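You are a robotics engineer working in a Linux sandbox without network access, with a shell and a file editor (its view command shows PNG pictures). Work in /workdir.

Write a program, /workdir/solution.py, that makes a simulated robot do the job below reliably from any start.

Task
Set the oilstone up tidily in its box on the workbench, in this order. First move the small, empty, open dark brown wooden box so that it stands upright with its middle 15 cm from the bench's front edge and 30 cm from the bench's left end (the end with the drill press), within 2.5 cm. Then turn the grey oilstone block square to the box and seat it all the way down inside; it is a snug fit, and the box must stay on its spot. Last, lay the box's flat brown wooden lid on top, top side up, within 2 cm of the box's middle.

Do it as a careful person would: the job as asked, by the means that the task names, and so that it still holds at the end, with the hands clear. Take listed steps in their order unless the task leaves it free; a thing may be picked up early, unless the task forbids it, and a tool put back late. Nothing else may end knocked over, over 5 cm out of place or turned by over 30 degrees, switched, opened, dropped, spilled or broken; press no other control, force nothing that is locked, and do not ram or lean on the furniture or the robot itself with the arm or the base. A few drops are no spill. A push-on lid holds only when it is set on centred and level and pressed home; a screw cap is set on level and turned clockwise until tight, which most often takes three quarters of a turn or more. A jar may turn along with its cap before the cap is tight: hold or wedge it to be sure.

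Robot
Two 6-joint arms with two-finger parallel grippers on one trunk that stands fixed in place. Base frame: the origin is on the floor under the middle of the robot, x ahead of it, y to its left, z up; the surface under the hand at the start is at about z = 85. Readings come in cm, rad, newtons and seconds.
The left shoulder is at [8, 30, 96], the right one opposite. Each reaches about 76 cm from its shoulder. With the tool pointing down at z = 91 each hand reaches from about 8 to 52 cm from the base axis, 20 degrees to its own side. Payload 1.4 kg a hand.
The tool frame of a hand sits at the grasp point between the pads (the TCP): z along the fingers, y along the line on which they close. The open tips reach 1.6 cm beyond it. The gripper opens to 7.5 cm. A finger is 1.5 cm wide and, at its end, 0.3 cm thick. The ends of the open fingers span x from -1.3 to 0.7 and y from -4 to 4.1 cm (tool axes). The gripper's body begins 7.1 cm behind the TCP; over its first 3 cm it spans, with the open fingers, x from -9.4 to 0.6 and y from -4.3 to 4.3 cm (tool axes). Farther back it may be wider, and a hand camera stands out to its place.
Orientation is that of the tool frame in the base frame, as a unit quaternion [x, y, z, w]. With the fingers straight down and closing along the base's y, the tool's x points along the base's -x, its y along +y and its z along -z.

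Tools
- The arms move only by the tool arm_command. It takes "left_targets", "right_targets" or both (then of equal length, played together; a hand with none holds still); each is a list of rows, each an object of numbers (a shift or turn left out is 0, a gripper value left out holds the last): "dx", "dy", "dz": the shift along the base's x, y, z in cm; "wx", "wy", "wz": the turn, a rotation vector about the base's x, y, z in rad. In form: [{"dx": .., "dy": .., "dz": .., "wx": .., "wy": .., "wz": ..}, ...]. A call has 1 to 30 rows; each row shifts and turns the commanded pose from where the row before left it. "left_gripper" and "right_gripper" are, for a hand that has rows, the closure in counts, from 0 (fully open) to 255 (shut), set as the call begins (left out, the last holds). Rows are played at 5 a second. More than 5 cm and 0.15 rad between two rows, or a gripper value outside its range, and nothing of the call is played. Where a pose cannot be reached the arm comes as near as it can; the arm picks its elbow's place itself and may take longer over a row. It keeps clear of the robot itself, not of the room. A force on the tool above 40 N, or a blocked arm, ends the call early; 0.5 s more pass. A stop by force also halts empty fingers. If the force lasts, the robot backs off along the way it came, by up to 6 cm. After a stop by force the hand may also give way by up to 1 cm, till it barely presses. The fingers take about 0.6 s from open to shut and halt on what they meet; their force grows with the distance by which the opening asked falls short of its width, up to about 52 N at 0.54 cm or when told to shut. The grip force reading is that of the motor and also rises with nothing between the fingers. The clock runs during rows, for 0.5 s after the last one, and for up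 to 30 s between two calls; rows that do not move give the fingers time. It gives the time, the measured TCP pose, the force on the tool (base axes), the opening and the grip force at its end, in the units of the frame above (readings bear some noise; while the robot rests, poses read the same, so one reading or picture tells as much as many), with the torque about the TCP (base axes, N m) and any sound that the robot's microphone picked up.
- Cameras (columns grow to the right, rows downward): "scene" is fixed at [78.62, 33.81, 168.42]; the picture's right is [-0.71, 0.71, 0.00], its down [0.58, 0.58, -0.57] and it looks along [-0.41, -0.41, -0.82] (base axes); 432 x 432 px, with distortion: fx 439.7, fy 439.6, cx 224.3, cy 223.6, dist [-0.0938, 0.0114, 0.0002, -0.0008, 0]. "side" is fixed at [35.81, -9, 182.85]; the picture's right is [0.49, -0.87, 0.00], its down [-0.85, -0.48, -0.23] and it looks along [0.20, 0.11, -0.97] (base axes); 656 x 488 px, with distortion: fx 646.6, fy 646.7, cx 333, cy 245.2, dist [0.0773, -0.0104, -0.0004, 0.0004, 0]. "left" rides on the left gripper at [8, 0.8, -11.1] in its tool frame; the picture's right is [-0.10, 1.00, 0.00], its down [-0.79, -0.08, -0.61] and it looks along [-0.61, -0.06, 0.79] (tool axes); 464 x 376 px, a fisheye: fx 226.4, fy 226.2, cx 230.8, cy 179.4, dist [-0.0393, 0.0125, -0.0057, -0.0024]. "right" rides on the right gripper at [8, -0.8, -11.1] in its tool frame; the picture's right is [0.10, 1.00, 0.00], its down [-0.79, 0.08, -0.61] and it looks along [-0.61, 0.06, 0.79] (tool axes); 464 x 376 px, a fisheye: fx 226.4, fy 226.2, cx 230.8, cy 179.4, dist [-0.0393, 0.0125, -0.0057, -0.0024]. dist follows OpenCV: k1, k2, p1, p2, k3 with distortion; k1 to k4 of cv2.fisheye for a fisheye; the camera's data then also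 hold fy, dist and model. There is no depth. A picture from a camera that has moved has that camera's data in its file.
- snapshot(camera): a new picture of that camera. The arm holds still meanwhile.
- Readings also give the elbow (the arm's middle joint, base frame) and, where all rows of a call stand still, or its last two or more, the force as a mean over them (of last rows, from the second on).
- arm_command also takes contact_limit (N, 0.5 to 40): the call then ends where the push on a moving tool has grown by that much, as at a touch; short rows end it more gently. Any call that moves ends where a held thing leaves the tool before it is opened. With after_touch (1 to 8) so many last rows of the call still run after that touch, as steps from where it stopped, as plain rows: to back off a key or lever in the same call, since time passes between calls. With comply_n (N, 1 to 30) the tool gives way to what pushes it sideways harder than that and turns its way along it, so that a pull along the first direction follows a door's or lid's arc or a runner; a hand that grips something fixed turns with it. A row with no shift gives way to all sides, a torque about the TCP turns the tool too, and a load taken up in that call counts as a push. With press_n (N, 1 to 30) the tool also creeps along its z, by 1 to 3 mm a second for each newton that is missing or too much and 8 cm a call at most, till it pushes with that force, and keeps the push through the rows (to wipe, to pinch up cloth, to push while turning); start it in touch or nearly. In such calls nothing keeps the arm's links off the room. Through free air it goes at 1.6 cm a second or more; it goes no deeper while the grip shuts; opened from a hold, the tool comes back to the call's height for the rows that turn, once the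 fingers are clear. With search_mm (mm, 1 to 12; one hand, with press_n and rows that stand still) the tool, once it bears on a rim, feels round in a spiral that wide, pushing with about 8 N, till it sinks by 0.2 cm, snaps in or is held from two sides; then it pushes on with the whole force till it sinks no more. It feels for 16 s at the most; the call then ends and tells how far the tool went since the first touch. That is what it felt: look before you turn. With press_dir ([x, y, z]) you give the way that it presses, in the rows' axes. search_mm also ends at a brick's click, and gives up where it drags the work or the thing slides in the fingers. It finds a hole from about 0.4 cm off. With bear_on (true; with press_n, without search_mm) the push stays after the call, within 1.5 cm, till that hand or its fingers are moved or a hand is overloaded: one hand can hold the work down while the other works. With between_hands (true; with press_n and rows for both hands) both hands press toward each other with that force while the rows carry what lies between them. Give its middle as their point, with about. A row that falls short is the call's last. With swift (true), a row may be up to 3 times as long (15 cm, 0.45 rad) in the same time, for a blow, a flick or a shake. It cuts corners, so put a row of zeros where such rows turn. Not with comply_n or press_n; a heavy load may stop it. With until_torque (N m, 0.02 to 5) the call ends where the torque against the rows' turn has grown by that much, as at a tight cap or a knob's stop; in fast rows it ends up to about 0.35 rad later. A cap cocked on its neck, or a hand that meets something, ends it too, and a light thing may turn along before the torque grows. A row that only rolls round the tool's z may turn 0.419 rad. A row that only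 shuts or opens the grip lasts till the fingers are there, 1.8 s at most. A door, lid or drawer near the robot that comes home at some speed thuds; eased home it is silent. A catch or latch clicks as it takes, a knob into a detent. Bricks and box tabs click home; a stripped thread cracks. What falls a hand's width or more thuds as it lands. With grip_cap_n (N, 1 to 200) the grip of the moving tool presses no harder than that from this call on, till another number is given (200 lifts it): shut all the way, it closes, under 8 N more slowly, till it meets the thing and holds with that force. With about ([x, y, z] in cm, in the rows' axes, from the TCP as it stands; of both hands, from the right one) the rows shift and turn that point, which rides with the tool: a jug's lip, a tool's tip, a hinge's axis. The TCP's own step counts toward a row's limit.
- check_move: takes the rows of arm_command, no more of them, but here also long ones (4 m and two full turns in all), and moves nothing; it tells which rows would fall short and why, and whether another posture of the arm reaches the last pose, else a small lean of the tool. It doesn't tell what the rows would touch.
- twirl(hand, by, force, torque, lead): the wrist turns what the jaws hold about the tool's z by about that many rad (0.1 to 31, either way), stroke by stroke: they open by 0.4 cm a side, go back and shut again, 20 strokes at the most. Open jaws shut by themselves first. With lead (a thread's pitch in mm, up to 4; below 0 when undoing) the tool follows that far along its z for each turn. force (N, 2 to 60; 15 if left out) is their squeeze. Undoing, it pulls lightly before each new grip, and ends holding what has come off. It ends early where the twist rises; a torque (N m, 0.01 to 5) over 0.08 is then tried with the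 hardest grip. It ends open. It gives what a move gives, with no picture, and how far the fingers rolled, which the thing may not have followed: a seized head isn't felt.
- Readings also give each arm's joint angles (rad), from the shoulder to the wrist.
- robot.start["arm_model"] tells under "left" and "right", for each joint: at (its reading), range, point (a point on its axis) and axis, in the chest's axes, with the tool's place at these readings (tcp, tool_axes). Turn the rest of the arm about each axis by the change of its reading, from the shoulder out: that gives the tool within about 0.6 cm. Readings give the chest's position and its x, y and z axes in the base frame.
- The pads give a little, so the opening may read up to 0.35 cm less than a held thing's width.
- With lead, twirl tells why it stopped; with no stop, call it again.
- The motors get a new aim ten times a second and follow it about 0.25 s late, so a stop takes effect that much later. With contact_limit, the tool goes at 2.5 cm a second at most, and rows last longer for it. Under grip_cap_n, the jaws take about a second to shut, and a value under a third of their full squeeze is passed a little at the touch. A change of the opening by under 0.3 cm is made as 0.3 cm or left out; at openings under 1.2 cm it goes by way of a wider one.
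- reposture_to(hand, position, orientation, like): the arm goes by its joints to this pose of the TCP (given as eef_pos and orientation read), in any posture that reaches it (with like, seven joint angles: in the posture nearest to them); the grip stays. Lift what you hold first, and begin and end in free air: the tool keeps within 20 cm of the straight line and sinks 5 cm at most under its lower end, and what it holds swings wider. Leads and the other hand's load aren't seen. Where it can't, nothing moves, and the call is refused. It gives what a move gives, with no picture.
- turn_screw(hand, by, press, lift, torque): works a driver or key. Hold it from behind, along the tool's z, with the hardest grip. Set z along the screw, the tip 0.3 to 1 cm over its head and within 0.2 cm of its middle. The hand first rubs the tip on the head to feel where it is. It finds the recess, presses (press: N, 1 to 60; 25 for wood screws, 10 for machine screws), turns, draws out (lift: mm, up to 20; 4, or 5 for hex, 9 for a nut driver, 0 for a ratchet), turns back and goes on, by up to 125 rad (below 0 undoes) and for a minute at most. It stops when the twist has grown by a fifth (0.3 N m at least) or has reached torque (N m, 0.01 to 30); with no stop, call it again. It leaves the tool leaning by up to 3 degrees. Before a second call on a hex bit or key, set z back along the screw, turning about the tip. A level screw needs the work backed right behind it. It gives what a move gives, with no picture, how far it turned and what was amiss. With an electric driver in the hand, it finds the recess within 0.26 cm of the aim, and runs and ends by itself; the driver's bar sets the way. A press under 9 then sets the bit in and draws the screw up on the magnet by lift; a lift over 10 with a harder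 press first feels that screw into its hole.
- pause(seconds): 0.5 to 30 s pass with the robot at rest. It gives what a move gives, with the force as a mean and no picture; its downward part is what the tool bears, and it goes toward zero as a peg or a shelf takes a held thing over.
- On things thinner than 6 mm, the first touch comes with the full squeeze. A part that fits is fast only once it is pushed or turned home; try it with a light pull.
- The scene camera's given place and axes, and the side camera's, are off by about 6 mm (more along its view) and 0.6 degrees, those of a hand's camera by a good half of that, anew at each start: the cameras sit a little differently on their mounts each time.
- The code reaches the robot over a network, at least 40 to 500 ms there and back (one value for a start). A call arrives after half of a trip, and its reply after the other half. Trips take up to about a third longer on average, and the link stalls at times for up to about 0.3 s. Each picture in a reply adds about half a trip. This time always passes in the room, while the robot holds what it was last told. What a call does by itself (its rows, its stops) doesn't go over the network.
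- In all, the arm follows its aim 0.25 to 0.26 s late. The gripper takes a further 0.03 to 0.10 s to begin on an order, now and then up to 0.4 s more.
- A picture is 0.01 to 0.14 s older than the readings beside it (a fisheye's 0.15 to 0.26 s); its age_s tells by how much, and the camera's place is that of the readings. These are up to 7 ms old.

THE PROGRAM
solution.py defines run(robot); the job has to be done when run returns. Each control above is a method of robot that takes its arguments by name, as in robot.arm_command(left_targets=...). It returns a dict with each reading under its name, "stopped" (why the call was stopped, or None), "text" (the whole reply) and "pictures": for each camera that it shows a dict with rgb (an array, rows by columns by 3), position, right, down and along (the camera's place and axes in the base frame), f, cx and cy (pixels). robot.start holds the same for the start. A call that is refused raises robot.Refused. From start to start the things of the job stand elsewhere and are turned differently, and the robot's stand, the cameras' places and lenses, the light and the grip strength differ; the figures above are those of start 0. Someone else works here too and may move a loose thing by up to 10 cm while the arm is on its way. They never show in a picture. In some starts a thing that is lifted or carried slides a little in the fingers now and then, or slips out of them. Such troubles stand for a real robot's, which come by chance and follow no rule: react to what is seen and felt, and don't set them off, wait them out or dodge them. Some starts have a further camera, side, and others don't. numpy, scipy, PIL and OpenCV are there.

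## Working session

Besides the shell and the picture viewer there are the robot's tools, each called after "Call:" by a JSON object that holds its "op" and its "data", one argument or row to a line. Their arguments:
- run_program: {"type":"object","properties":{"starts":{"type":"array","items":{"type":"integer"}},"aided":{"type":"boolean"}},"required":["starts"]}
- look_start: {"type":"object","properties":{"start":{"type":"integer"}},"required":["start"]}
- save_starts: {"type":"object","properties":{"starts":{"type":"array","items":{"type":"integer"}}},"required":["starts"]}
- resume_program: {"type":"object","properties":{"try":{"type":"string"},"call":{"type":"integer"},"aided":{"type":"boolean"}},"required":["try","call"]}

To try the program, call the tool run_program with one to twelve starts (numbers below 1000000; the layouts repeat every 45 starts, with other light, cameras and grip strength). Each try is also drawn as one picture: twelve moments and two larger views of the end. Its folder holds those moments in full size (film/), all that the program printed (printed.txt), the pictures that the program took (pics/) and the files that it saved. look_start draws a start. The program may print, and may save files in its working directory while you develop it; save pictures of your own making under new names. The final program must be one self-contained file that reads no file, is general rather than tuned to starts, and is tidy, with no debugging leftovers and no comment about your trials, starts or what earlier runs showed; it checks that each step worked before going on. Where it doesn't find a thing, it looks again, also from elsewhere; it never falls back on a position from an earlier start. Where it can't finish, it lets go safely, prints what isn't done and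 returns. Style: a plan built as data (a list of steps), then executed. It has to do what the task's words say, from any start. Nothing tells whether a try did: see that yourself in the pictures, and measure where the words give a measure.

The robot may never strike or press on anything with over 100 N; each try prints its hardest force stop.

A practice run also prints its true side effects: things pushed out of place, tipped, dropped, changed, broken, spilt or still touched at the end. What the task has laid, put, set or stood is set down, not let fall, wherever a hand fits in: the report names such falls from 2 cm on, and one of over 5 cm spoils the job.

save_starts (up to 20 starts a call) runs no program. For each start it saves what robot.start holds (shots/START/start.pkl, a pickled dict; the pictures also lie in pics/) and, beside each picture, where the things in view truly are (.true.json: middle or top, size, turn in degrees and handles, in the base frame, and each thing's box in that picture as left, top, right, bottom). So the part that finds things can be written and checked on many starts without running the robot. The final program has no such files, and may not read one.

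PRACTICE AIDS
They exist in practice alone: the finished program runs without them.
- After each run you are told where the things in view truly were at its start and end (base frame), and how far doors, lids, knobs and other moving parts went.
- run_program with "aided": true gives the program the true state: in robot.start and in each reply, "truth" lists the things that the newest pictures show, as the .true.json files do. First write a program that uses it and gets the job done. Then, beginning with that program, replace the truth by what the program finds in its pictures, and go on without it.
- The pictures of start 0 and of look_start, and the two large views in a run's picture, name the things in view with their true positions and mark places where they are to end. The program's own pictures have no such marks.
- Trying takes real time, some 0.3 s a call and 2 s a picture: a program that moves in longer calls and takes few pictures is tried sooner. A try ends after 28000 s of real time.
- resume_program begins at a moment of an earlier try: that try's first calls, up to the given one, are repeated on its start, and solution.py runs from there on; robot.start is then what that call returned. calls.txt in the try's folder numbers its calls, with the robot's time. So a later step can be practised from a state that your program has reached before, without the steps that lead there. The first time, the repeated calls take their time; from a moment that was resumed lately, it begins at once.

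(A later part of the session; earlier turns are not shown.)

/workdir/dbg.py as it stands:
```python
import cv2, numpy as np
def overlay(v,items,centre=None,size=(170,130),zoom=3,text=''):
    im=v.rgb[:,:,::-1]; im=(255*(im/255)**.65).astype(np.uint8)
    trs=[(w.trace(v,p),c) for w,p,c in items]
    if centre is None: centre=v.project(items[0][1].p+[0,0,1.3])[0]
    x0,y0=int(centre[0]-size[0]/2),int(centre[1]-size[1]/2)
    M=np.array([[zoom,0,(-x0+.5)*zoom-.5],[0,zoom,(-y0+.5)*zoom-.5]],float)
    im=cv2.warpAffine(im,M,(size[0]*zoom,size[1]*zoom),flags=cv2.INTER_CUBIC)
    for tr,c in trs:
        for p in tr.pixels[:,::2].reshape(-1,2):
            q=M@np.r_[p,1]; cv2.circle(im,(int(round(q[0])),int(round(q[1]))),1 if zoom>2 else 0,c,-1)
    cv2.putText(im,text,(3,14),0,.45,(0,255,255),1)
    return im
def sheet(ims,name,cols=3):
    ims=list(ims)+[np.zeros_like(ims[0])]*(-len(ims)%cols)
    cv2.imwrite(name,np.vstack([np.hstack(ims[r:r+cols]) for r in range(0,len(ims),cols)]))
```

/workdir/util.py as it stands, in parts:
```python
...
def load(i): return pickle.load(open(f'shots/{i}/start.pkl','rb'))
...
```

```bash
cd /workdir && cat src/g_bench.py src/h_job.py
```

```text
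# ---------------------------------------------------------------- what is where

FROM_AFAR = spread_of(2, 0.15, 0.5 * DEG, 10 * DEG)


class Bench:
    """The bench's front left corner, and the parts as last seen: the box (empty, filled or closed) and loose ones."""

    def __init__(self):
        self.box_kind, self.parts = "box", {}
        self.corner = self.inward = None
        self.corners, self.biases = {}, {}

    @property
    def box(self):
        return self.parts[self.box_kind]

    @property
    def wanted(self):
        return {"box": ("box", "stone", "lid"), "filled": ("filled", "lid"), "closed": ("closed",)}[self.box_kind]

    def point(self, from_front, from_left):
        return self.corner + from_front * self.inward + from_left * self.inward[::-1] * (1, -1)

    @property
    def spot(self):
        return self.point(FROM_FRONT, FROM_LEFT)

    def others(self, *kinds):
        return [(kind, pose) for kind, pose in self.parts.items() if kind not in kinds]

    def becomes(self, box_kind):
        box, self.box_kind = self.box, box_kind
        self.parts = {kind: pose for kind, pose in self.parts.items() if kind in self.wanted} | {box_kind: box}

    def parts_in(self, overhead):
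        found = {}
        candidates = overhead.candidates(self.wanted, FROM_AFAR)
        for wanted in self.wanted:
            for kind, fit in candidates:
                if kind == wanted and fit.score > 0.45 and all(distance(fit.pose.xy, f.pose.xy) > 4 for f in found.values()):
                    found.setdefault(kind, fit)
        return found

    def update(self, overheads):
        sightings = {name: self.parts_in(overhead) for name, overhead in overheads.items()}
        boxes = {name: found[self.box_kind].pose.xy for name, found in sightings.items() if self.box_kind in found}
        if len(boxes) > 1 and distance(*boxes.values()) < 4:
            self.biases = {name: xy - np.mean(list(boxes.values()), 0) for name, xy in boxes.items()}
        for name, overhead in overheads.items():
            front = None if name in self.corners else overhead.front_edge()
            corner = None if front is None else overhead.corner(*front)
            if corner is not None:
                self.corners[name] = corner, front[1]
        corners = [(corner - self.biases.get(name, 0), inward) for name, (corner, inward) in self.corners.items()]
        if corners:
            self.corner, self.inward = np.mean([c for c in corners if distance(c[0], corners[0][0]) < 3], 0)
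        missing = []
        for kind in self.wanted:
            fits = [(found[kind].score, found[kind].pose.xy - self.biases.get(name, 0), found[kind].pose.yaw)
                    for name, found in sightings.items() if kind in found]
            if not fits:
                missing.append(kind)
                continue
            _, xy, yaw = max(fits, key=lambda fit: fit[0])
            xy = np.mean([other for _, other, _ in fits if distance(other, xy) < 2.5], 0)
            known = self.parts.get(kind)
            if known and distance(known.xy, xy) < 3.5 and abs(wrap(yaw - known.yaw, np.pi / 2)) < 10 * DEG:
                yaw = known.yaw + wrap(yaw - known.yaw, np.pi / 2)
            self.parts[kind] = Pose.flat(*xy, yaw)
        return missing


# ---------------------------------------------------------------- the job

EASY = 9.0


class Job:
    def __init__(self, robot):
        self.robot, self.bench = robot, Bench()
        self.arms = [Arm(robot, hand) for hand in HANDS]
        self.cameras = [name for name in ("scene", "side") if name in robot.start["pictures"]]
        self.surprised, self.placings = False, 0

    # looking

    def survey(self):
        for arm in self.arms:
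            arm.park()
        views = {name: View(self.robot.snapshot(camera=name)["pictures"][name]) for name in self.cameras}
        missing = self.bench.update({name: Overhead(view) for name, view in views.items()})
        if missing or self.bench.corner is None:
            raise Setback(f"not found: {missing}")

    def find(self, arm, kind):
        pose = arm.sight(arm.look(), kind, self.bench.parts[kind])
        if pose is None:
            raise Setback(f"the {kind} is not where it was")
        self.bench.parts[kind] = pose
        return pose

    # handling

    def pick(self, kind, move):
        arm, grip, parts = move.arm, move.grip, self.bench.parts
        arm.go(short_of(parts[kind] @ grip, 4, 8), stride=2.8, within=1.0)
        self.find(arm, kind)
        self.surprised = np.linalg.norm(arm.offset[:2]) > 2.5 and not self.surprised
        if self.surprised:
            raise Setback(f"the {kind} has been moved")
        for back, up, within in ((2, 4, 0.5), (1, 2.2, 0.3)):
            arm.go(short_of(parts[kind] @ grip, back, up), within=within)
            self.find(arm, kind)
        arm.go(parts[kind] @ grip, stride=0.6, within=0.2)
        arm.shut()
        short, long, _ = SIZE[kind]
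        if not short - 0.5 < arm.opening < long + 0.3:
            raise Setback(f"the fingers have missed the {kind}")
        if (arm.opening < short + 0.1) != (abs(grip.R[0, 1]) > 0.5):
            parts[kind] = parts[kind].spun(np.pi / 2)
            raise Setback(f"the {kind} lies the other way round")
        arm.hold(kind, parts[kind])
        arm.go(short_of(arm.pose, 0.5, 2.8), within=0.7)
        arm.look()

    def carry(self, arm, target):
        """Take the held part over to a pose, no higher than the parts on the way call for."""
        kind, start, grip = arm.held.kind, arm.load, arm.held.pose.inverse()
        others, legs = self.bench.others(kind), int(np.ceil(distance(start.p, target.p) / 8))
        for lift in np.arange(0, 2.1, 0.5):
            first, last = start.raised(max(target.p[2] + lift - start.p[2] - 1, 0) + min(lift, 1)), target.raised(lift)
            path = [first.toward(last, share) for share in np.linspace(0, 1, 4 * legs)]
            if all(min(room_for_part(kind, at, others), room_for_hand(at @ grip, others)) > 1.0 for at in path):
                break
        if first.p[2] > start.p[2] + 0.3:
            arm.bring(first, within=0.5)
        for share in np.arange(1, legs + 1) / legs:
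            arm.bring(first.toward(last, share), stride=1.6)

    def put_down(self, arm):
        kind = arm.held.kind
        if not arm.lower(arm.load.p[2] - BENCH_Z + 2.5):
            raise Setback(f"the {kind} does not touch down")
        self.bench.parts[kind] = Pose.flat(*arm.load.xy, arm.load.yaw)
        self.withdraw(arm)

    def withdraw(self, arm):
        arm.open()
        arm.go(short_of(arm.pose, 0.5, 3))
        arm.go(short_of(arm.pose, 1.5, 4), stride=2.0)

    def transfer(self, kind, move):
        if move.arm is None:
            raise Setback(f"the {kind} is out of reach")
        self.pick(kind, move)
        self.carry(move.arm, move.target.raised(2.8))
        move.arm.look()
        move.arm.bring(move.target.raised(1.3), within=0.3)
        self.put_down(move.arm)

    def put_aside(self, kind, onward):
        """Move a part to a free place. The function onward tells how awkward its next move from a pose would be."""
        bench, others = self.bench, self.bench.others(kind)
        keep_free = others + [("box", Pose.flat(*bench.spot, 0))] * (kind != bench.box_kind)
        places = [Pose.flat(*bench.point(depth, along), 0) for depth in (6.5, 13) for along in np.arange(12, 62, 6)]
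        places = [place for place in places if room_for_part(kind, place, keep_free) > 3]
        places.sort(key=lambda place: distance(place.xy, bench.spot) + distance(place.xy, bench.parts[kind].xy)
                    + 1.5 * (place.xy @ bench.inward) + 0.5 * abs(place.p[1]))
        poses = [place.spun(yaw) for place in places[:5] for yaw in np.arange(0, 180, 22.5) * DEG]
        costs = [onward(pose) for pose in poses]
        targets = [(cost, way) for cost, pose in zip(costs, poses) for way in both_ways(pose)]
        return best_move(self.arms, kind, bench.parts[kind], others, targets, others)

    def view_box_from_beside(self, arm, target, height):
        """Hold the part next to the box, where it does not hide it, and find the box, turned as target is."""
        bench, tool = self.bench, target @ arm.held.pose.inverse()
        box = min(both_ways(bench.box), key=lambda way: abs(wrap(way.yaw - target.yaw)))
        bench.parts[bench.box_kind] = box
        sides = [box.moved(height * UP + side * 7.5 * np.cross(UP, forward_of(tool))) for side in (1, -1)]
        self.carry(arm, min(sides, key=lambda side: effort(arm, side @ arm.held.pose.inverse(), [])
                            + 0.1 * distance(side.p, arm.load.p) + 0.1 * side.xy @ bench.inward))
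        self.find(arm, bench.box_kind)

    def fetch(self, kind):
        """Pick the stone or the lid up for the box. If one hand cannot do both, only move it to a handier place."""
        bench, others = self.bench, self.bench.others(kind, self.bench.box_kind)
        move = way_into(self.arms, kind, bench.parts[kind], bench.box, others)
        if move.cost > EASY:
            relay = self.put_aside(kind, lambda pose: way_into(self.arms, kind, pose, bench.box, others).cost)
            if relay.cost + 3 < move.cost or move.arm is None:
                return self.transfer(kind, relay)
        self.pick(kind, move)
        return move

    # the steps

    def box_is_placed(self):
        tolerance = {"box": 1.0 + 0.2 * min(self.placings, 4), "filled": 1.9, "closed": 2.3}[self.bench.box_kind]
        return distance(self.bench.box.xy, self.bench.spot) < tolerance

    def place_box(self):
        bench, kind = self.bench, self.bench.box_kind
        others, targets = bench.others(kind), []
        for yaw in np.arange(0, 180, 10) * DEG:
            box = Pose.flat(*bench.spot, yaw)
            if room_for_part(kind, box, others) > 1.0:
                later = [way_into(self.arms, part, pose, box, []).cost for part, pose in others]
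                targets += [(np.minimum(later, EASY + 3).sum(), way) for way in both_ways(box)]
        if not targets:
            nearest = min(others, key=lambda other: distance(other[1].xy, bench.spot))[0]
            return self.transfer(nearest, self.put_aside(nearest, lambda pose: 0))
        least = min(cost for cost, _ in targets)
        targets = [(cost - least, way) for cost, way in targets]
        move = best_move(self.arms, kind, bench.box, others, targets, others)
        if move.cost > EASY:
            relay = self.put_aside(kind, lambda pose: best_move(self.arms, kind, pose, others, targets, others).cost)
            if relay.cost + 3 < move.cost:
                return self.transfer(kind, relay)
        self.placings += 1
        self.transfer(kind, move)

    def stone_is_seated(self):
        return self.bench.box_kind != "box"

    def seat_stone(self):
        move, bench = self.fetch("stone"), self.bench
        if not move:
            return
        arm = move.arm
        self.view_box_from_beside(arm, move.target, 3.4)
        corner = far_corner(arm.base, bench.box)
        arm.go(arm.pose.raised(max(BENCH_Z + RIM + 1.4 - arm.load.p[2], 0)), within=0.4)
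        for gap, height, within in ((1.6, 1.2, 0.4), (0.8, 0.5, 0.2)):
            arm.bring(stone_at_corner(bench.box, corner, gap, height), within=within)
            self.find(arm, "box")
        box = bench.box
        arm.bring(stone_at_corner(box, corner, 0.6, -0.4), stride=0.4, within=0.2)
        DEVLOOK(arm)
        arm.bring(stone_at_corner(box, corner, -0.3, -0.5), stride=0.3)
        DEVLOOK(arm)
        arm.bring(stone_at_corner(box, corner, -0.35, -1.2, 7 * DEG), stride=0.3)
        DEVLOOK(arm)
        arm.bring(stone_at_corner(box, corner, -0.3, -1.1, 0), stride=0.5)
        DEVLOOK(arm)
        if arm.load.p[2] > BENCH_Z + RIM - 0.6:
            raise Setback("the stone has caught on the rim")
        arm.bring(Pose.flat(*bench.spot, box.yaw).raised(RIM - 1.1), stride=0.4)
        arm.lower(1.2)
        DEVLOOK(arm)
        bench.parts["box"] = Pose.flat(*arm.load.xy, arm.load.yaw)
        self.withdraw(arm)
        bench.becomes("filled")
        self.find(arm, "filled")

    def lid_is_on(self):
        return self.bench.box_kind == "closed"

    def lay_lid(self):
        move, bench = self.fetch("lid"), self.bench
        if not move:
            return
        arm = move.arm
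        self.view_box_from_beside(arm, move.target, 3.8)
        arm.go(arm.pose.raised(max(BENCH_Z + 4.4 - arm.load.p[2], 0)), within=0.4)
        arm.bring(bench.box.raised(4.4), within=0.3)
        self.find(arm, "filled")
        arm.bring(bench.box.raised(3.5), within=0.15, stride=0.4)
        arm.lower(2.5)
        DEVLOOK(arm)
        self.withdraw(arm)
        bench.becomes("closed")
        self.find(arm, "closed")

    def let_go(self):
        for arm in self.arms:
            if arm.held:
                self.put_down(arm)
            elif arm.opening < OPENING - 0.3:
                self.withdraw(arm)


Step = namedtuple("Step", "name is_done do")
PLAN = [
    Step("put the box on its spot", Job.box_is_placed, Job.place_box),
    Step("seat the stone in the box", Job.stone_is_seated, Job.seat_stone),
    Step("lay the lid on top", Job.lid_is_on, Job.lay_lid),
]
ROUNDS = 12


def run(robot):
    job, undone = Job(robot), PLAN
    for _ in range(ROUNDS):
        try:
            job.let_go()
            job.survey()
            undone = [step for step in PLAN if not step.is_done(job)]
            if not undone:
                print("The oilstone is set up in its box.")
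                return
            undone[0].do(job)
        except (Setback, robot.Refused) as trouble:
            print("Setback:", trouble)
    print("Not done:", "; ".join(step.name for step in undone))
```

```bash
cd /workdir && cat dev/z_dev.py nt.sh ev.py util.py
```

```text
# ================= DEV ONLY
import pickle, time, os, traceback
np.set_printoptions(precision=2, suppress=True, linewidth=200)
LOG, NOTE, EV = [], [], []
TN = {'box': 'oilstone box', 'filled': 'oilstone box', 'closed': 'oilstone box', 'stone': 'oilstone', 'lid': 'oilstone box lid'}
TRUTH = {}
def note(*a):
    NOTE.append(f'[{len(LOG) - 1}] ' + ' '.join(str(x) for x in a))
def tr_str():
    return ' '.join(f"{k}:{TRUTH[TN[k]]['centre']},{TRUTH[TN[k]]['yaw']:.0f},t{TRUTH[TN[k]].get('tilt')}" for k in ('box', 'stone', 'lid') if TN[k] in TRUTH)
def ps(p):
    return f'{p.p} y{p.yaw / DEG:.1f} l{p.lean / DEG:.1f}'
class Proxy:
    def __init__(s, robot, old=None, upto=0):
        s.r, s.old, s.upto = robot, old, upto
        s.start = old[0][2] if old else robot.start
        s.Refused = robot.Refused
        LOG.append(('start', {}, s.start)); s._t(s.start)
    def _t(s, r):
        for t in r.get('truth') or []:
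            if 'centre' in t: TRUTH[t['name']] = t
    def __getattr__(s, name):
        def call(**k):
            if s.old and len(LOG) <= s.upto:
                n, kk, r = s.old[len(LOG)]
                assert n == name, (len(LOG), n, name)
            else:
                r = getattr(s.r, name)(**k)
            LOG.append((name, k, r)); s._t(r); s.t0 = time.process_time()
            if name == 'arm_command':
                h = 'left' if 'left_targets' in k else 'right'
                rows = k[h + '_targets']; tot = np.array([sum(x.get(c, 0) for x in rows[1:]) for c in ('dx', 'dy', 'dz', 'wx', 'wy', 'wz')])
                note('  cmd', h[0], tot[:3], (tot[3:] / DEG).round(1), k.get(h + '_gripper', ''), '->', r[h + '_eef_pos'], 'F', r[h + '_contact_force'], 'op', r[h + '_opening'], r['stopped'] or '', 't', r['clock'])
            elif name == 'snapshot':
                note('  snap', k['camera'], tr_str() if r.get('truth') else '')
            return r
        return call
def hook(owner, name, after=None, before=None):
    f = owner[name] if isinstance(owner, dict) else getattr(owner, name)
    def g(*a, **k):
        if before: before(*a, **k)
        r = f(*a, **k)
        if after: after(r, *a, **k)
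        return r
    if isinstance(owner, dict): owner[name] = g
    else: setattr(owner, name, g)
LAST = {}
def _a_search(r, view, wire, *a, **k):
    LAST['fit'] = r; LAST['wire'] = wire
hook(globals(), 'search', _a_search); hook(globals(), 'refine', _a_search)
def DEVLOOK(arm):
    arm.robot.snapshot(camera=arm.hand); note('   believed', ps(arm.load), 'play', (arm.play * 1e3).round())
def _a_sight(r, arm, view, kind, believed, *a, **k):
    f = LAST['fit']
    note('SIGHT', arm.hand, kind, f'sc {f.score:.2f} n {f.seen} d', f.pose.p - believed.p, 'rot', (rotvec(f.pose.R @ believed.R.T) / DEG).round(1), 'off', arm.offset, 'slant', (rotvec(arm.slant) / DEG).round(1))
    EV.append((len(LOG) - 1, kind, (view.pose.p, view.pose.R), (f.pose.p, f.pose.R), f.score, [((p.p, p.R), tuple(s)) for p, s in view.covers]))
hook(Arm, 'sight', _a_sight)
def _b_load(arm, view): LAST['held'] = arm.held.pose
def _a_load(r, arm, view):
    f = LAST['fit']; o = LAST['held']
    note('LOAD', arm.held.kind, f'sc {f.score:.2f} n {f.seen} d', arm.held.pose.p - o.p, 'rot', (rotvec(arm.held.pose.R @ o.R.T) / DEG).round(1), 'at', ps(arm.load))
    EV.append((len(LOG) - 1, arm.held.kind, (view.pose.p, view.pose.R), (f.pose.p, f.pose.R), f.score, [((p.p, p.R), tuple(s)) for p, s in view.covers]))
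hook(Arm, '_follow_load', _a_load, _b_load)
def _b_pick(job, kind, move):
    tool = job.bench.parts[kind] @ move.grip
    note('PICK', kind, move.arm.hand, f'cost {move.cost:.1f} tilt {180 - tool.lean / DEG:.0f} twist {move.arm.twist(tool) / DEG:.0f} slack {move.arm.slack(tool):.1f} -> twist {move.arm.twist(move.target @ move.grip) / DEG:.0f} slack {move.arm.slack(move.target @ move.grip):.1f}', ps(move.target))
hook(Job, 'pick', None, _b_pick)
def _a_survey(r, job, *a, **k):
    note('SURVEY spot', job.bench.spot, *[f'{k}: {ps(p)}' for k, p in job.bench.parts.items()])
hook(Job, 'survey', _a_survey)
def _a_go(r, arm, target, **k):
    if k.get('within'): note('   miss', target.p - arm.pose.p, (rotvec(target.R @ arm.pose.R.T) / DEG).round(1))
hook(Arm, 'go', _a_go)
def _sb_init(s, *a):
    Exception.__init__(s, *a); note('SETBACK', *a)
Setback.__init__ = _sb_init
_run = run
def run(robot):
    old = pickle.load(open(RESUME[0], 'rb'))['log'] if RESUME else None
    try:
        _run(Proxy(robot, old, RESUME[1] if RESUME else 0))
    except Exception:
        note(traceback.format_exc()); print(traceback.format_exc()[-400:])
    finally:
        pickle.dump({'log': LOG, 'ev': EV}, open('log.pkl', 'wb'))
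        open('notes.txt', 'w').write('\n'.join(NOTE) + '\n')
        print('calls', len(LOG))
#!/bin/bash
# nt.sh run from to : compact notes
awk -v a=${2:-0} -v b=${3:-9999} '{n=substr($1,2)+0; if(n>=a&&n<=b) print}' runs/$1/notes.txt | sed -E 's/ F \[[^]]*\]//; s/ t [0-9.]+$//; s/  +/ /g; s/\[ /[/g; s/ \]/]/g; s/, /,/g' | cut -c1-170
# ev.py run_folder call call ... : overlay of logged fits
import sys,pickle,glob
from dbg import *
exec(''.join(open(f).read() for f in sorted(glob.glob('src/[a-f]_*.py'))))
D=pickle.load(open(sys.argv[1]+'/log.pkl','rb')); L=D['log']
calls=[int(a) for a in sys.argv[2:] if a.isdigit()] or [i for i,l in enumerate(L) if l[0]=='snapshot' and l[1]['camera'] in HANDS]
raw='raw' in sys.argv; ims=[]
for c in calls:
    pic=L[c][2]['pictures'][L[c][1]['camera']]; v=View(pic); evs=[e for e in D['ev'] if e[0]==c]; items=[]; cen=(230,230)
    if evs: v.pose=Pose(*evs[0][2])
    im=None
    for e in evs:
        items.append((WIRES[e[1]],Pose(*e[3]),{'stone':(0,255,0),'lid':(255,255,0)}.get(e[1],(0,200,255))))
    if evs:
        v.covers=[(Pose(*p),Solid(*s)) for p,s in evs[0][5]]; cen=np.mean([v.project(p.p+[0,0,1.3])[0] for _,p,_ in items],0)
    else: cen=(230,170)
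    ims.append(overlay(v,[] if raw else items,centre=cen,size=(210,170),zoom=2 if len(calls)>6 else 3,text=f'{c} '+' '.join(f'{e[1]} {e[4]:.2f}' for e in evs)))
sheet(ims,'v/a.png',cols=3 if len(calls)>4 else 2)
import pickle, json, glob, numpy as np, cv2
def load(i): return pickle.load(open(f'shots/{i}/start.pkl','rb'))
def truth(i):
    T={}
    for f in sorted(glob.glob(f'shots/{i}/pics/*.true.json')):
        for t in json.load(open(f))['things']:
            k=t['name']+('_top' if 'top' in t else '')
            T.setdefault(k,t)
    return T
```

```bash
cd /workdir && cat kin.py dbg.py && python3 -c "
from util import *
s=load(0); m=s['arm_model']['left']
for k,v in m.items(): print(k,v)
print(s['text'][:1500])
print([ (i, list(load(i)['pictures'])) for i in range(30) if len(load(i)['pictures'])!=4])
"
```

```text
import numpy as np
from scipy.spatial.transform import Rotation as Rot
IDX=[0,1,3,4,5,6]
class Kin:
    def __init__(s,m,chest=(0,0,96.)):
        s.at=np.array(m['at'])[IDX]; s.rng=np.array(m['range'])[IDX]
        s.pt=np.array(m['point'])[IDX]+chest; s.ax=np.array(m['axis'])[IDX]; s.ax/=np.linalg.norm(s.ax,axis=1)[:,None]
        s.p0=np.array(m['tcp'])+chest; s.R0=Rot.from_matrix(np.array(m['tool_axes']).T).as_matrix()
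    def fk(s,q,jac=False):
        R=np.eye(3); t=np.zeros(3); A=[];P=[]
        for a,p,d in zip(s.ax,s.pt,q-s.at):
            A.append(R@a); P.append(R@p+t)
            K=np.array([[0,-a[2],a[1]],[a[2],0,-a[0]],[-a[1],a[0],0]])
            r=np.eye(3)+np.sin(d)*K+(1-np.cos(d))*K@K
            t=t+R@(p-r@p); R=R@r
        p=R@s.p0+t
        if jac:
            A=np.array(A);P=np.array(P)
            return p,R@s.R0,np.vstack([np.cross(A,p-P).T,A.T])
        return p,R@s.R0
    def ik(s,p,R,q=None,n=60):
        q=s.at.copy() if q is None else q.copy()
        W=np.array([1,1,1,20,20,20.])
        for _ in range(n):
            pp,RR,J=s.fk(q,True)
            e=np.r_[p-pp,Rot.from_matrix(R@RR.T).as_rotvec()]*W
            if np.linalg.norm(e)<0.01: break
            J=J*W[:,None]
            dq=np.linalg.solve(J.T@J+0.5*np.eye(6),J.T@e)
            dq*=min(1,0.3/np.abs(dq).max())
            q=np.clip(q+dq,s.rng[:,0],s.rng[:,1])
        return q,np.linalg.norm(e)
def toolR(head,tilt):
    c,s=np.cos(tilt),np.sin(tilt)
    R=np.array([[-c,0,s],[0,1,0],[-s,0,-c]])
    return Rot.from_rotvec([0,0,head]).as_matrix()@R
import cv2, numpy as np
def overlay(v,items,centre=None,size=(170,130),zoom=3,text=''):
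    im=v.rgb[:,:,::-1]; im=(255*(im/255)**.65).astype(np.uint8)
    trs=[(w.trace(v,p),c) for w,p,c in items]
    if centre is None: centre=v.project(items[0][1].p+[0,0,1.3])[0]
    x0,y0=int(centre[0]-size[0]/2),int(centre[1]-size[1]/2)
    M=np.array([[zoom,0,(-x0+.5)*zoom-.5],[0,zoom,(-y0+.5)*zoom-.5]],float)
    im=cv2.warpAffine(im,M,(size[0]*zoom,size[1]*zoom),flags=cv2.INTER_CUBIC)
    for tr,c in trs:
        for p in tr.pixels[:,::2].reshape(-1,2):
            q=M@np.r_[p,1]; cv2.circle(im,(int(round(q[0])),int(round(q[1]))),1 if zoom>2 else 0,c,-1)
    cv2.putText(im,text,(3,14),0,.45,(0,255,255),1)
    return im
def sheet(ims,name,cols=3):
    ims=list(ims)+[np.zeros_like(ims[0])]*(-len(ims)%cols)
    cv2.imwrite(name,np.vstack([np.hstack(ims[r:r+cols]) for r in range(0,len(ims),cols)]))
at [-0.00489, 0.46583, 0.0, 1.62525, 1.04109, 1.57272, -0.00524]
range [[-2.58309, 3.01942], [-1.53589, 2.05949], [0.0, 0.0], [0.03491, 3.05433], [-1.53589, 1.53589], [0.03491, 3.10669], [-2.05949, 2.05949]]
point [[6.0, 30.0, -4.09], [8.0, 30.01, 0.0], [8.0, 30.01, 0.0], [19.86, 30.06, 23.59], [44.1, 30.18, 16.61], [48.12, 30.2, 9.25], [44.2, 30.19, 5.68]]
axis [[0.0, 0.0, -1.0], [-0.0049, 1.0, 0.0], [0.0, 0.0, 0.0], [-0.0049, 1.0, 0.0], [-0.0049, 1.0, 0.0], [0.9999, 0.0049, 0.0094], [-0.0093, -0.002, 1.0]]
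slides [False, False, False, False, False, False, False]
tcp [39.92, 30.22, -7.46]
tool_axes [[-1.0, 0.0004, -0.0093], [0.0003, 1.0, 0.002], [0.0093, 0.002, -1.0]]
clock: 0.0
left_eef_pos: [39.93, 30.22, 88.53]
left_orientation: [0.0, 1.0, 0.001, 0.004]
left_contact_force: [0.3, 0.4, 0.3]
left_ft_torque: [-0.01, -0.01, 0.01]
left_opening: 7.51
left_gripper_force: 0.1
left_joint angles: [-0.005, 0.466, 0.0, 1.625, 1.04, 1.573, -0.005]
left_elbow: [19.88, 30.11, 119.59]
right_eef_pos: [39.69, -29.98, 88.46]
right_orientation: [-0.004, 1.0, -0.004, 0.0]
right_contact_force: [-0.7, -0.1, -0.2]
right_ft_torque: [0.0, 0.03, 0.0]
right_opening: 7.51
right_gripper_force: 0.0
right_joint angles: [0.005, 0.468, 0.0, 1.628, 1.047, 1.578, -0.003]
right_elbow: [19.9, -29.9, 119.61]
chest position: [0.0, -0.02, 96.0]
chest axes: [[1.0, 0.0, 0.0], [0.0, 1.0, 0.0], [0.0, 0.0, 1.0]]
[]
```

```bash
cd /workdir && ./nt.sh 007_start0 0 400 | grep -v miss
```

```text
[1] cmd l [-2.24 -0. 8.47] [0. 0. 0.] -> [37.75,30.22,96.93] op 7.51 
[2] cmd l [-16.75 2.76 3.07] [-0.1 0.3 -0.] -> [21.14,33.14,100.32] op 7.51 
[3] cmd r [-2.26 -0.02 8.54] [0. 0. 0.] -> [37.59,-29.92,97.06] op 7.51 
[4] cmd r [-16.59 -3.1 2.94] [0.3 -0.3 -0.5] -> [21.13,-33.2,100.18] op 7.51 
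[5] snap scene box:[57.0,-1.3,86.3],-60,t0 stone:[52.0,29.7,86.3],140,t0 lid:[49.7,-28.5,85.5],-69,t0
[6] snap side box:[57.0,-1.3,86.3],-60,t0 stone:[52.0,29.7,86.3],140,t0 lid:[49.7,-28.5,85.5],-69,t0
[6] SURVEY spot [55.09 2.61] box: [57.07 -1.68 85.] y119.7 l0.0 stone: [52.22 29.35 85.] y139.6 l0.0 lid: [49.62 -28.87 85.] y110.6 l0.0
[6] PICK box right cost 1.1 tilt 40 twist 1 slack 5.9 -> twist 17 slack 4.9 [55.09 2.61 85.] y140.0 l0.0
[7] cmd r [31.96 29.26 -4.25] [10.3 -37.9 28.6] -> [53.42,-4.1,96.01] op 7.51 
[8] snap right box:[57.0,-1.3,86.3],-60,t0 stone:[52.0,29.7,86.3],140,t0 lid:[49.7,-28.5,85.5],-69,t0
[8] SIGHT right box sc 0.70 n 53 d [-0.23 0.47 -0.45] rot [1.2 0.5 -0.8] off [0.14 -0.23 0.48] slant [-1.2 -0.5 0.]
[9] cmd r [1.29 1.44 -4.6] [0.9 0.1 -0.5] -> [54.87,-2.6,91.51] op 7.51 
[10] snap right box:[57.0,-1.3,86.3],-60,t0 stone:[52.0,29.7,86.3],140,t0 lid:[49.7,-28.5,85.5],-69,t0
[10] SIGHT right box sc 0.65 n 51 d [0.14 0.13 -0.03] rot [0.1 0.4 0.] off [-0.06 -0.35 0.5] slant [-1.3 -0.9 -0.]
[11] cmd r [0.98 0.53 -1.9] [0.4 0.7 -0.5] -> [55.88,-2.2,89.52] op 7.51 
[12] snap right box:[57.0,-1.3,86.3],-60,t0 stone:[52.0,29.7,86.3],140,t0 lid:[49.7,-28.5,85.5],-69,t0
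[12] SIGHT right box sc 0.61 n 49 d [0.16 -0.13 0.07] rot [0. 0.1 0.1] off [-0.22 -0.22 0.42] slant [-1.3 -1. -0.]
[13] cmd r [1.01 0.47 -2.06] [0.1 0.1 0.5] -> [56.79,-1.6,87.5] op 7.51 
[14] cmd r [0. 0. 0.] [0. 0. 0.] 255 -> [56.95,-1.49,87.61] op 5.9 
[15] cmd r [-0.44 -0.24 2.8] [0. 0. 0.] -> [56.36,-1.92,89.82] op 5.9 
[16] snap right box:[56.3,-1.5,88.5],-60,t1 stone:[52.0,29.7,86.3],140,t0 lid:[49.7,-28.5,85.5],-69,t0
[16] LOAD box sc 0.53 n 38 d [-0.08 0.07 -0.] rot [-1.1 1. -0.8] at [56.31 -1.92 87.29] y120.4 l2.0
[17] cmd r [-1.21 4.4 0.5] [1.1 -2.2 19.5] -> [55.33,2.57,90.76] op 5.9 
[18] snap right box:[55.4,3.0,89.5],-41,t2 stone:[52.0,29.7,86.3],140,t0 lid:[49.7,-28.5,85.5],-69,t0
[18] LOAD box sc 0.56 n 38 d [0. 0. 0.] rot [0. 0. 0.] at [55.25 2.8 88.28] y140.0 l0.9
[19] cmd r [-0.13 -0.15 -1.97] [-0.7 0.6 0.] -> [55.31,2.52,88.84] op 5.9 
[20] cmd r [0. 0. -0.45] [0. 0. 0.] -> [55.36,2.54,88.47] op 5.9 
[21] cmd r [-0.02 -0.01 -0.45] [0. 0. 0.] -> [55.34,2.52,88.04] op 5.9 
[22] cmd r [-0.02 0. -0.45] [0. 0. 0.] -> [55.29,2.52,87.74] op 5.9 
[23] cmd r [0.01 0. -0.45] [0. 0. 0.] -> [55.7,2.75,87.8] op 5.9 
[24] cmd r [-0.2 -0.11 -0.45] [0. 0. 0.] -> [55.63,2.7,87.9] op 5.9 
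[25] cmd r [0. 0. 1.06] [0. 0. 0.] -> [55.49,2.59,87.92] op 5.9 
[26] cmd r [0. 0. 0.] [0. 0. 0.] 0 -> [55.5,2.56,87.89] op 7.51 
[27] cmd r [-0.33 -0.38 3.] [0. -0. -0.] -> [54.9,1.98,90.25] op 7.51 
[28] cmd r [-1. -1.12 4.] [-0. -0. -0.] -> [53.46,0.71,93.25] op 7.51 
[29] cmd r [-0.46 -0.52 3.33] [0. -0. 0.] -> [53.11,0.2,96.78] op 7.51 
[30] cmd r [-32.11 -33.22 3.22] [-18.1 37.3 -45.7] -> [21.11,-33.05,100.46] op 7.51 
[31] snap scene box:[55.7,3.0,86.3],-41,t0 stone:[52.0,29.7,86.3],140,t0 lid:[49.7,-28.5,85.5],-69,t0
[32] snap side box:[55.7,3.0,86.3],-41,t0 stone:[52.0,29.7,86.3],140,t0 lid:[49.7,-28.5,85.5],-69,t0
[32] SURVEY spot [55.09 2.61] box: [55.68 2.71 85.] y139.7 l0.0 stone: [52.21 29.35 85.] y139.8 l0.0 lid: [49.73 -28.85 85.] y110.6 l0.0
[32] PICK stone left cost 4.1 tilt 45 twist 40 slack 15.8 -> twist 12 slack 3.7 [55.89 2.73 88.39] y139.7 l11.3
[33] cmd l [27.53 -0.8 -4.34] [-15.6 -42.2 -38.5] -> [48.9,32.09,95.89] op 7.51 
[34] snap left box:[55.7,3.0,86.3],-41,t0 stone:[52.0,29.7,86.3],140,t0 lid:[49.7,-28.5,85.5],-69,t0
[34] SIGHT left stone sc 0.85 n 24 d [0.68 0.63 1.08] rot [0.9 -4. -2.4] off [0.02 -0.49 -0.86] slant [-0.8 4. 0.]
[35] cmd l [1.35 -0.45 -3.06] [0.5 -4.5 -1.7] -> [50.34,31.71,92.96] op 7.51 
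[36] snap left box:[55.7,3.0,86.3],-41,t0 stone:[52.0,29.7,86.3],140,t0 lid:[49.7,-28.5,85.5],-69,t0
[36] SIGHT left stone sc 0.81 n 24 d [-0.06 -0.19 0.08] rot [-0.1 -0.3 0.1] off [0.11 -0.3 -0.93] slant [-0.7 4.3 0.]
[37] cmd l [0.55 -0.91 -1.85] [-0. -0.5 -0.1] -> [50.89,30.76,91.01] op 7.51 
[38] snap left box:[55.7,3.0,86.3],-41,t0 stone:[52.0,29.7,86.3],140,t0 lid:[49.7,-28.5,85.5],-69,t0
[38] SIGHT left stone sc 0.81 n 24 d [0.01 -0.01 0.04] rot [0.2 -0.1 0.1] off [0.11 -0.28 -0.97] slant [-0.9 4.4 -0.]
[39] cmd l [0.74 -0.69 -2.1] [0.1 0.1 0.2] -> [51.66,30.06,88.88] op 7.51 
[40] cmd l [0. 0. 0.] [0. 0. 0.] 255 -> [51.7,30.1,88.89] op 5.15 
[41] cmd l [-0.37 0.34 2.8] [-0. 0. -0.] -> [50.81,30.28,90.93] op 5.15 
[42] cmd l [0.52 0.16 0.76] [0.3 -2. -0.3] -> [51.35,30.48,91.53] op 5.15 
[43] snap left box:[55.7,3.0,86.3],-41,t0 stone:[51.6,29.9,88.8],139,t0 lid:[49.7,-28.5,85.5],-69,t0
[43] LOAD stone sc 0.65 n 16 d [0.01 -0. 0.01] rot [-0.3 0.1 0.] at [51.88 29.78 87.63] y137.4 l0.7
[44] cmd l [-0. 0. 0.77] [0. 0. -0.] -> [51.41,30.59,92.24] op 5.15 
[45] cmd l [-0.29 -6.7 0.17] [-0. 0.1 0.4] -> [51.18,23.96,92.39] op 5.15 
[46] cmd l [-0.26 -6.63 0.12] [-0.5 0.1 0.5] -> [50.64,17.34,92.56] op 5.15 
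[47] cmd l [0.07 -6.57 0.05] [-0.6 -0.1 0.5] -> [50.53,11.18,92.96] op 5.15 
[48] cmd l [-0.03 -6.97 -0.26] [-0.7 0.2 0.5] -> [50.83,4.1,92.88] op 5.15 
[49] cmd l [-0.54 -6.45 -0.08] [-0.2 0.8 0.7] -> [50.25,-2.27,92.8] op 5.15 
[50] snap left box:[55.7,3.0,86.3],-41,t0 stone:[51.0,-1.6,89.9],142,t3 lid:[49.7,-28.5,85.5],-69,t0
[50] LOAD stone sc 0.67 n 16 d [0. 0. 0.] rot [0. 0. 0.] at [50.8 -3. 88.91] y139.8 l0.1
[50] SIGHT left box sc 0.64 n 49 d [-0.11 -1.64 -0.1] rot [-4.2 1.3 -3.8] off [0.05 0.87 -1.29] slant [3.3 3. 0.1]
[51] cmd l [0. 0. 0.52] [-0. 0. -0.] -> [50.27,-2.24,93.19] op 5.15 
[52] cmd l [3.46 4.49 0.65] [-4.6 12.5 -4.6] -> [53.9,2.13,93.96] op 5.15 
[53] snap left box:[55.7,3.0,86.3],-41,t0 stone:[54.0,2.3,91.2],138,t12 lid:[49.7,-28.5,85.5],-69,t0
[53] LOAD stone sc 0.60 n 16 d [0. 0. 0.] rot [0. 0. 0.] at [53.82 2.52 89.74] y136.5 l11.0
[53] SIGHT left box sc 0.61 n 39 d [0.19 0.54 -0.28] rot [0.3 -0.3 1.5] off [-0.09 0.38 -0.99] slant [3. 3.3 0.1]
[54] cmd l [1.08 0.66 -1.14] [0.2 -0. 0.9] -> [54.99,2.64,92.76] op 5.15 
[55] snap left box:[55.7,3.0,86.3],-41,t0 stone:[55.1,2.7,90.1],138,t12 lid:[49.7,-28.5,85.5],-69,t0
[55] LOAD stone sc 0.63 n 16 d [0. 0. 0.] rot [0. 0. 0.] at [54.87 2.49 88.95] y137.2 l11.0
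[55] SIGHT left box sc 0.59 n 36 d [0.04 0.04 -0.01] rot [-0.2 -0.3 -0.] off [-0.1 0.31 -0.98] slant [3.2 3.6 0.1]
[56] cmd l [0.19 0.26 -0.97] [-0.1 0. 0.2] -> [55.23,2.98,91.99] op 5.15 
[57] snap left box:[55.7,3.0,86.3],-41,t0 stone:[55.3,3.1,89.3],139,t12 lid:[49.7,-28.5,85.5],-69,t0
[57] believed [54.99 2.84 88.04] y137.5 l11.3 play [3. 13. 8. 7. 4. 3.]
[58] cmd l [1.32 -0.1 -0.15] [0. -0. -0.1] -> [56.5,2.85,91.95] op 5.15 
[59] snap left box:[56.2,2.9,86.3],-41,t0 stone:[56.6,3.0,89.2],139,t12 lid:[49.7,-28.5,85.5],-69,t0
[59] believed [56.26 2.7 88.01] y137.7 l11.3 play [3. 13. 6. 6. 4. 3.]
[60] cmd l [0.03 0.03 -0.89] [0.3 -1.4 -0.2] -> [56.58,2.74,90.98] op 5.15 
[61] snap left box:[56.5,3.0,86.3],-41,t0 stone:[56.7,3.0,88.1],138,t11 lid:[49.7,-28.5,85.5],-69,t0
[61] believed [56.39 2.6 87.03] y137.1 l10.2 play [3. 16. 11. 7. 6. 3.]
[62] cmd l [-0.68 0.11 -0.46] [0.4 -10.2 0.9] -> [56.06,2.87,90.67] op 5.15 
[63] snap left box:[56.6,3.1,86.3],-41,t0 stone:[56.7,3.3,87.7],139,t2 lid:[49.7,-28.5,85.5],-69,t0
[63] believed [56.43 2.74 86.76] y137.0 l0.6 play [3. 16. 11. 7. 6. 3.]
[64] cmd l [-1.31 -0.14 -0.15] [0.2 0.6 0.4] -> [54.87,2.79,90.67] op 5.15 
[65] cmd l [0. 0. -0.45] [0. 0. 0.] -> [54.84,2.76,90.49] op 5.15 
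[66] cmd l [0.01 0.02 -0.45] [0. 0. 0.] -> [55.02,2.65,90.47] op 5.15 
[67] cmd l [-0.08 0.07 -0.45] [0. 0. 0.] -> [55.24,2.56,90.41] op 5.15 
[68] cmd l [0. 0. 1.09] [0. 0. 0.] -> [55.25,2.6,90.53] op 5.15 
[69] snap left box:[56.1,3.0,86.3],-41,t0 stone:[56.0,3.0,87.7],140,t3 lid:[49.7,-28.5,85.5],-69,t0
[69] believed [55.69 2.47 86.63] y137.6 l1.8 play [3. 18. 11. 7. 6. 5.]
[70] cmd l [0. 0. 0.] [0. 0. 0.] 0 -> [55.22,2.59,90.54] op 7.51 
[71] cmd l [-0.37 0.34 3.] [0. 0. 0.] -> [54.51,2.96,92.97] op 7.51 
[72] cmd l [-1.1 1.02 4.] [-0. 0. 0.] -> [53.47,3.82,97.1] op 7.51 
[73] snap left box:[56.1,3.0,86.3],-41,t0 stone:[56.0,2.9,86.8],139,t0 lid:[49.7,-28.5,85.5],-69,t0
[73] SIGHT left filled sc 0.75 n 40 d [0.23 0.41 0.3] rot [1.4 -0.3 -0.5] off [-0.27 0.16 -1.3] slant [1.9 3.9 0.1]
[74] cmd l [-0.04 0.04 1.19] [-0. 0. 0.] -> [53.47,3.88,98.34] op 7.51 
[75] cmd l [-32.47 29.1 1.66] [19.3 48.3 40.3] -> [20.96,33.4,100.04] op 7.51 
[76] snap scene box:[56.1,3.0,86.3],-41,t0 stone:[56.0,2.9,86.8],139,t0 lid:[49.7,-28.5,85.5],-69,t0
[77] snap side box:[56.1,3.0,86.3],-41,t0 stone:[56.0,2.9,86.8],139,t0 lid:[49.7,-28.5,85.5],-69,t0
[77] SURVEY spot [55.09 2.61] lid: [49.73 -28.85 85.] y110.6 l0.0 filled: [56.13 2.64 85.] y139.3 l0.0
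[77] PICK lid right cost 1.6 tilt 40 twist 19 slack 19.3 -> twist 16 slack 3.6 [56.13 2.64 87.7] y139.3 l0.0
[78] cmd r [24.33 2.59 -5.58] [6.7 -38.6 19.8] -> [46.25,-30.63,95.22] op 7.51 
[79] snap right box:[56.1,3.0,86.3],-41,t0 stone:[56.0,2.9,86.8],139,t0 lid:[49.7,-28.5,85.5],-69,t0
[79] SIGHT right lid sc 0.77 n 27 d [-0.09 0.75 -0.49] rot [1.5 1.9 -0.8] off [-0.27 -0.48 0.43] slant [-1.5 -1.9 0.]
[80] cmd r [1.4 1.37 -4.81] [1.3 2.7 -0.5] -> [47.08,-29.02,89.82] op 7.51 
[81] cmd r [0.49 -0.22 0.63] [-0.1 -0.8 -0.2] -> [47.64,-29.29,90.43] op 7.51 
[82] snap right box:[56.1,3.0,86.3],-41,t0 stone:[56.0,2.9,86.8],139,t0 lid:[49.7,-28.5,85.5],-69,t0
[82] SIGHT right lid sc 0.75 n 27 d [-0.02 -0.14 0.02] rot [0.1 0.3 -0.3] off [-0.27 -0.33 0.4] slant [-1.6 -2.2 -0.]
[83] cmd r [0.97 0.24 -1.79] [-0. 0.1 -0.2] -> [48.96,-29.07,89.19] op 7.51 
[84] cmd r [-0.45 0.02 -0.51] [-0. 0.9 -0.1] -> [48.43,-28.99,88.45] op 7.51 
[85] snap right box:[56.1,3.0,86.3],-41,t0 stone:[56.0,2.9,86.8],139,t0 lid:[49.7,-28.5,85.5],-69,t0
[85] SIGHT right lid sc 0.74 n 27 d [0.01 0.25 -0.05] rot [0.3 0. 0.4] off [-0.29 -0.56 0.45] slant [-1.8 -2.2 0.]
[86] cmd r [1.1 0.51 -2.05] [0.1 -0.3 0.6] -> [49.31,-28.39,86.33] op 7.51 
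[87] cmd r [0.17 -0.1 0.09] [0.1 -0.3 0.3] -> [49.42,-28.64,86.29] op 7.51 
[88] cmd r [0.06 0.15 0.13] [0.4 0. -0.1] -> [49.38,-28.62,86.31] op 7.51 
[89] cmd r [0. 0. 0.] [0. 0. 0.] 255 -> [49.37,-28.59,86.34] op 5.98 
[90] cmd r [-0.47 -0.17 2.8] [-0. 0. 0.] -> [48.71,-28.77,88.81] op 5.98 
[91] snap right box:[56.1,3.0,86.3],-41,t0 stone:[56.0,2.9,86.8],139,t0 lid:[48.9,-28.6,88.0],-70,t1
[91] LOAD lid sc 0.71 n 21 d [-0. 0.03 -0.02] rot [0.5 0.4 -0.6] at [48.97 -29.07 87.52] y110.0 l1.0
[92] cmd r [0. -0. 1.28] [0. 0. -0.] -> [48.67,-28.76,89.96] op 5.98 
[93] cmd r [0.28 7.22 0.27] [0.4 -0.5 5.8] -> [49.31,-21.46,91.28] op 5.98 
[94] cmd r [-0.02 7.18 -0.96] [0.1 1.4 5.8] -> [49.38,-14.44,90.35] op 5.98 
[95] cmd r [0.25 7.42 0.07] [0.5 -0.1 5.9] -> [49.83,-6.97,90.4] op 5.98 
[96] cmd r [0.14 7.22 0.12] [0.4 -0.2 5.5] -> [49.98,0.15,90.75] op 5.98 
[97] cmd r [0.34 7.37 -0.13] [0.2 -0. 6.2] -> [50.47,7.55,90.67] op 5.98 
[98] snap right box:[56.1,3.0,86.3],-41,t0 stone:[56.0,2.9,86.8],139,t0 lid:[50.7,8.1,89.7],-41,t2
[98] LOAD lid sc 0.79 n 21 d [0. 0. 0.] rot [0. 0. 0.] at [50.48 7.56 89.38] y139.0 l0.2
[98] SIGHT right filled sc 0.72 n 47 d [-0.25 -0.42 0.31] rot [-0.5 -0.7 -0.2] off [0.03 -0.18 0.25] slant [-1.3 -1.5 0.]
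[99] cmd r [0. 0. 0.23] [-0. -0. -0.] -> [50.41,7.49,90.65] op 5.98 
[100] cmd r [5.26 -5.25 0.27] [-0.5 -0.8 0.1] -> [55.77,2.12,91.1] op 5.98 
[101] snap right box:[56.1,3.0,86.3],-41,t0 stone:[56.0,2.9,86.8],139,t0 lid:[55.9,2.8,90.2],-41,t1
[101] LOAD lid sc 0.70 n 21 d [0. 0. 0.] rot [0. 0. 0.] at [56.13 2.47 89.62] y139.0 l0.2
[101] SIGHT right filled sc 0.75 n 25 d [0.12 -0.1 0.] rot [0.8 -0.1 -0.2] off [-0.07 0.01 0.26] slant [-2.1 -1.4 0.]
[102] cmd r [0.09 -0.03 -1.14] [0.9 -0.3 -0.1] -> [55.88,2.22,89.85] op 5.98 
[103] cmd r [-0.11 -0.17 0.16] [0.2 -0.1 0.3] -> [55.81,2.1,89.35] op 5.98 
[104] cmd r [-0.04 -0.05 0.66] [0.1 -0. -0.2] -> [55.8,2.08,90.18] op 5.98 
[105] cmd r [-0.03 -0.03 -0.17] [0.2 -0.3 -0.2] -> [55.68,1.99,90.12] op 5.98 
[106] cmd r [0.09 0.06 -0.11] [-0.2 0.1 0.] -> [55.77,1.94,90.19] op 5.98 
[107] cmd r [0. 0. -0.45] [0. 0. 0.] -> [55.76,1.95,89.85] op 5.98 
[108] cmd r [0.01 -0.01 -0.45] [0. 0. 0.] -> [55.8,1.96,89.5] op 5.98 
[109] cmd r [-0.01 -0.01 -0.45] [0. 0. 0.] -> [55.89,1.97,89.27] op 5.98 
[110] cmd r [-0.06 -0.02 -0.45] [0. 0. 0.] -> [55.91,1.99,89.24] op 5.98 
[111] cmd r [-0.07 -0.03 -0.45] [0. 0. 0.] -> [56.04,2.12,89.24] op 5.98 
[112] cmd r [0. 0. 1.09] [0. 0. 0.] -> [56.08,2.13,89.29] op 5.98 
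[113] snap right box:[56.2,3.0,86.3],-41,t0 stone:[56.2,2.9,86.8],139,t0 lid:[56.2,2.8,88.4],-41,t4
[113] believed [56.47 2.74 87.8] y138.9 l1.4 play [3. 13. 5. 4. 4. 3.]
[114] cmd r [0. 0. 0.] [0. 0. 0.] 0 -> [56.01,2.12,89.25] op 7.47 
[115] cmd r [-0.33 -0.38 3.] [0. -0. 0.] -> [55.23,1.53,91.22] op 7.47 
[116] cmd r [-0.99 -1.13 4.] [-0. -0. 0.] -> [54.46,0.58,95.49] op 7.47 
[117] snap right box:[56.2,3.0,86.3],-41,t0 stone:[56.2,2.9,86.8],139,t0 lid:[56.2,2.8,88.2],-41,t0
[117] SIGHT right closed sc 0.63 n 31 d [0.21 -0.07 -0.19] rot [0.8 1. -1.4] off [-0.46 0.23 0.44] slant [-2.9 -2.4 0.]
[118] cmd r [-33.36 -33.59 4.44] [-20.4 36.6 -45.1] -> [21.45,-33.18,100.62] op 7.47 
[119] snap scene box:[56.2,3.0,86.3],-41,t0 stone:[56.2,2.9,86.8],139,t0 lid:[56.2,2.8,88.2],-41,t0
[120] snap side box:[56.2,3.0,86.3],-41,t0 stone:[56.2,2.9,86.8],139,t0 lid:[56.2,2.8,88.2],-41,t0
[120] SURVEY spot [55.09 2.61] closed: [56.27 2.66 85.] y139.7 l0.0
```

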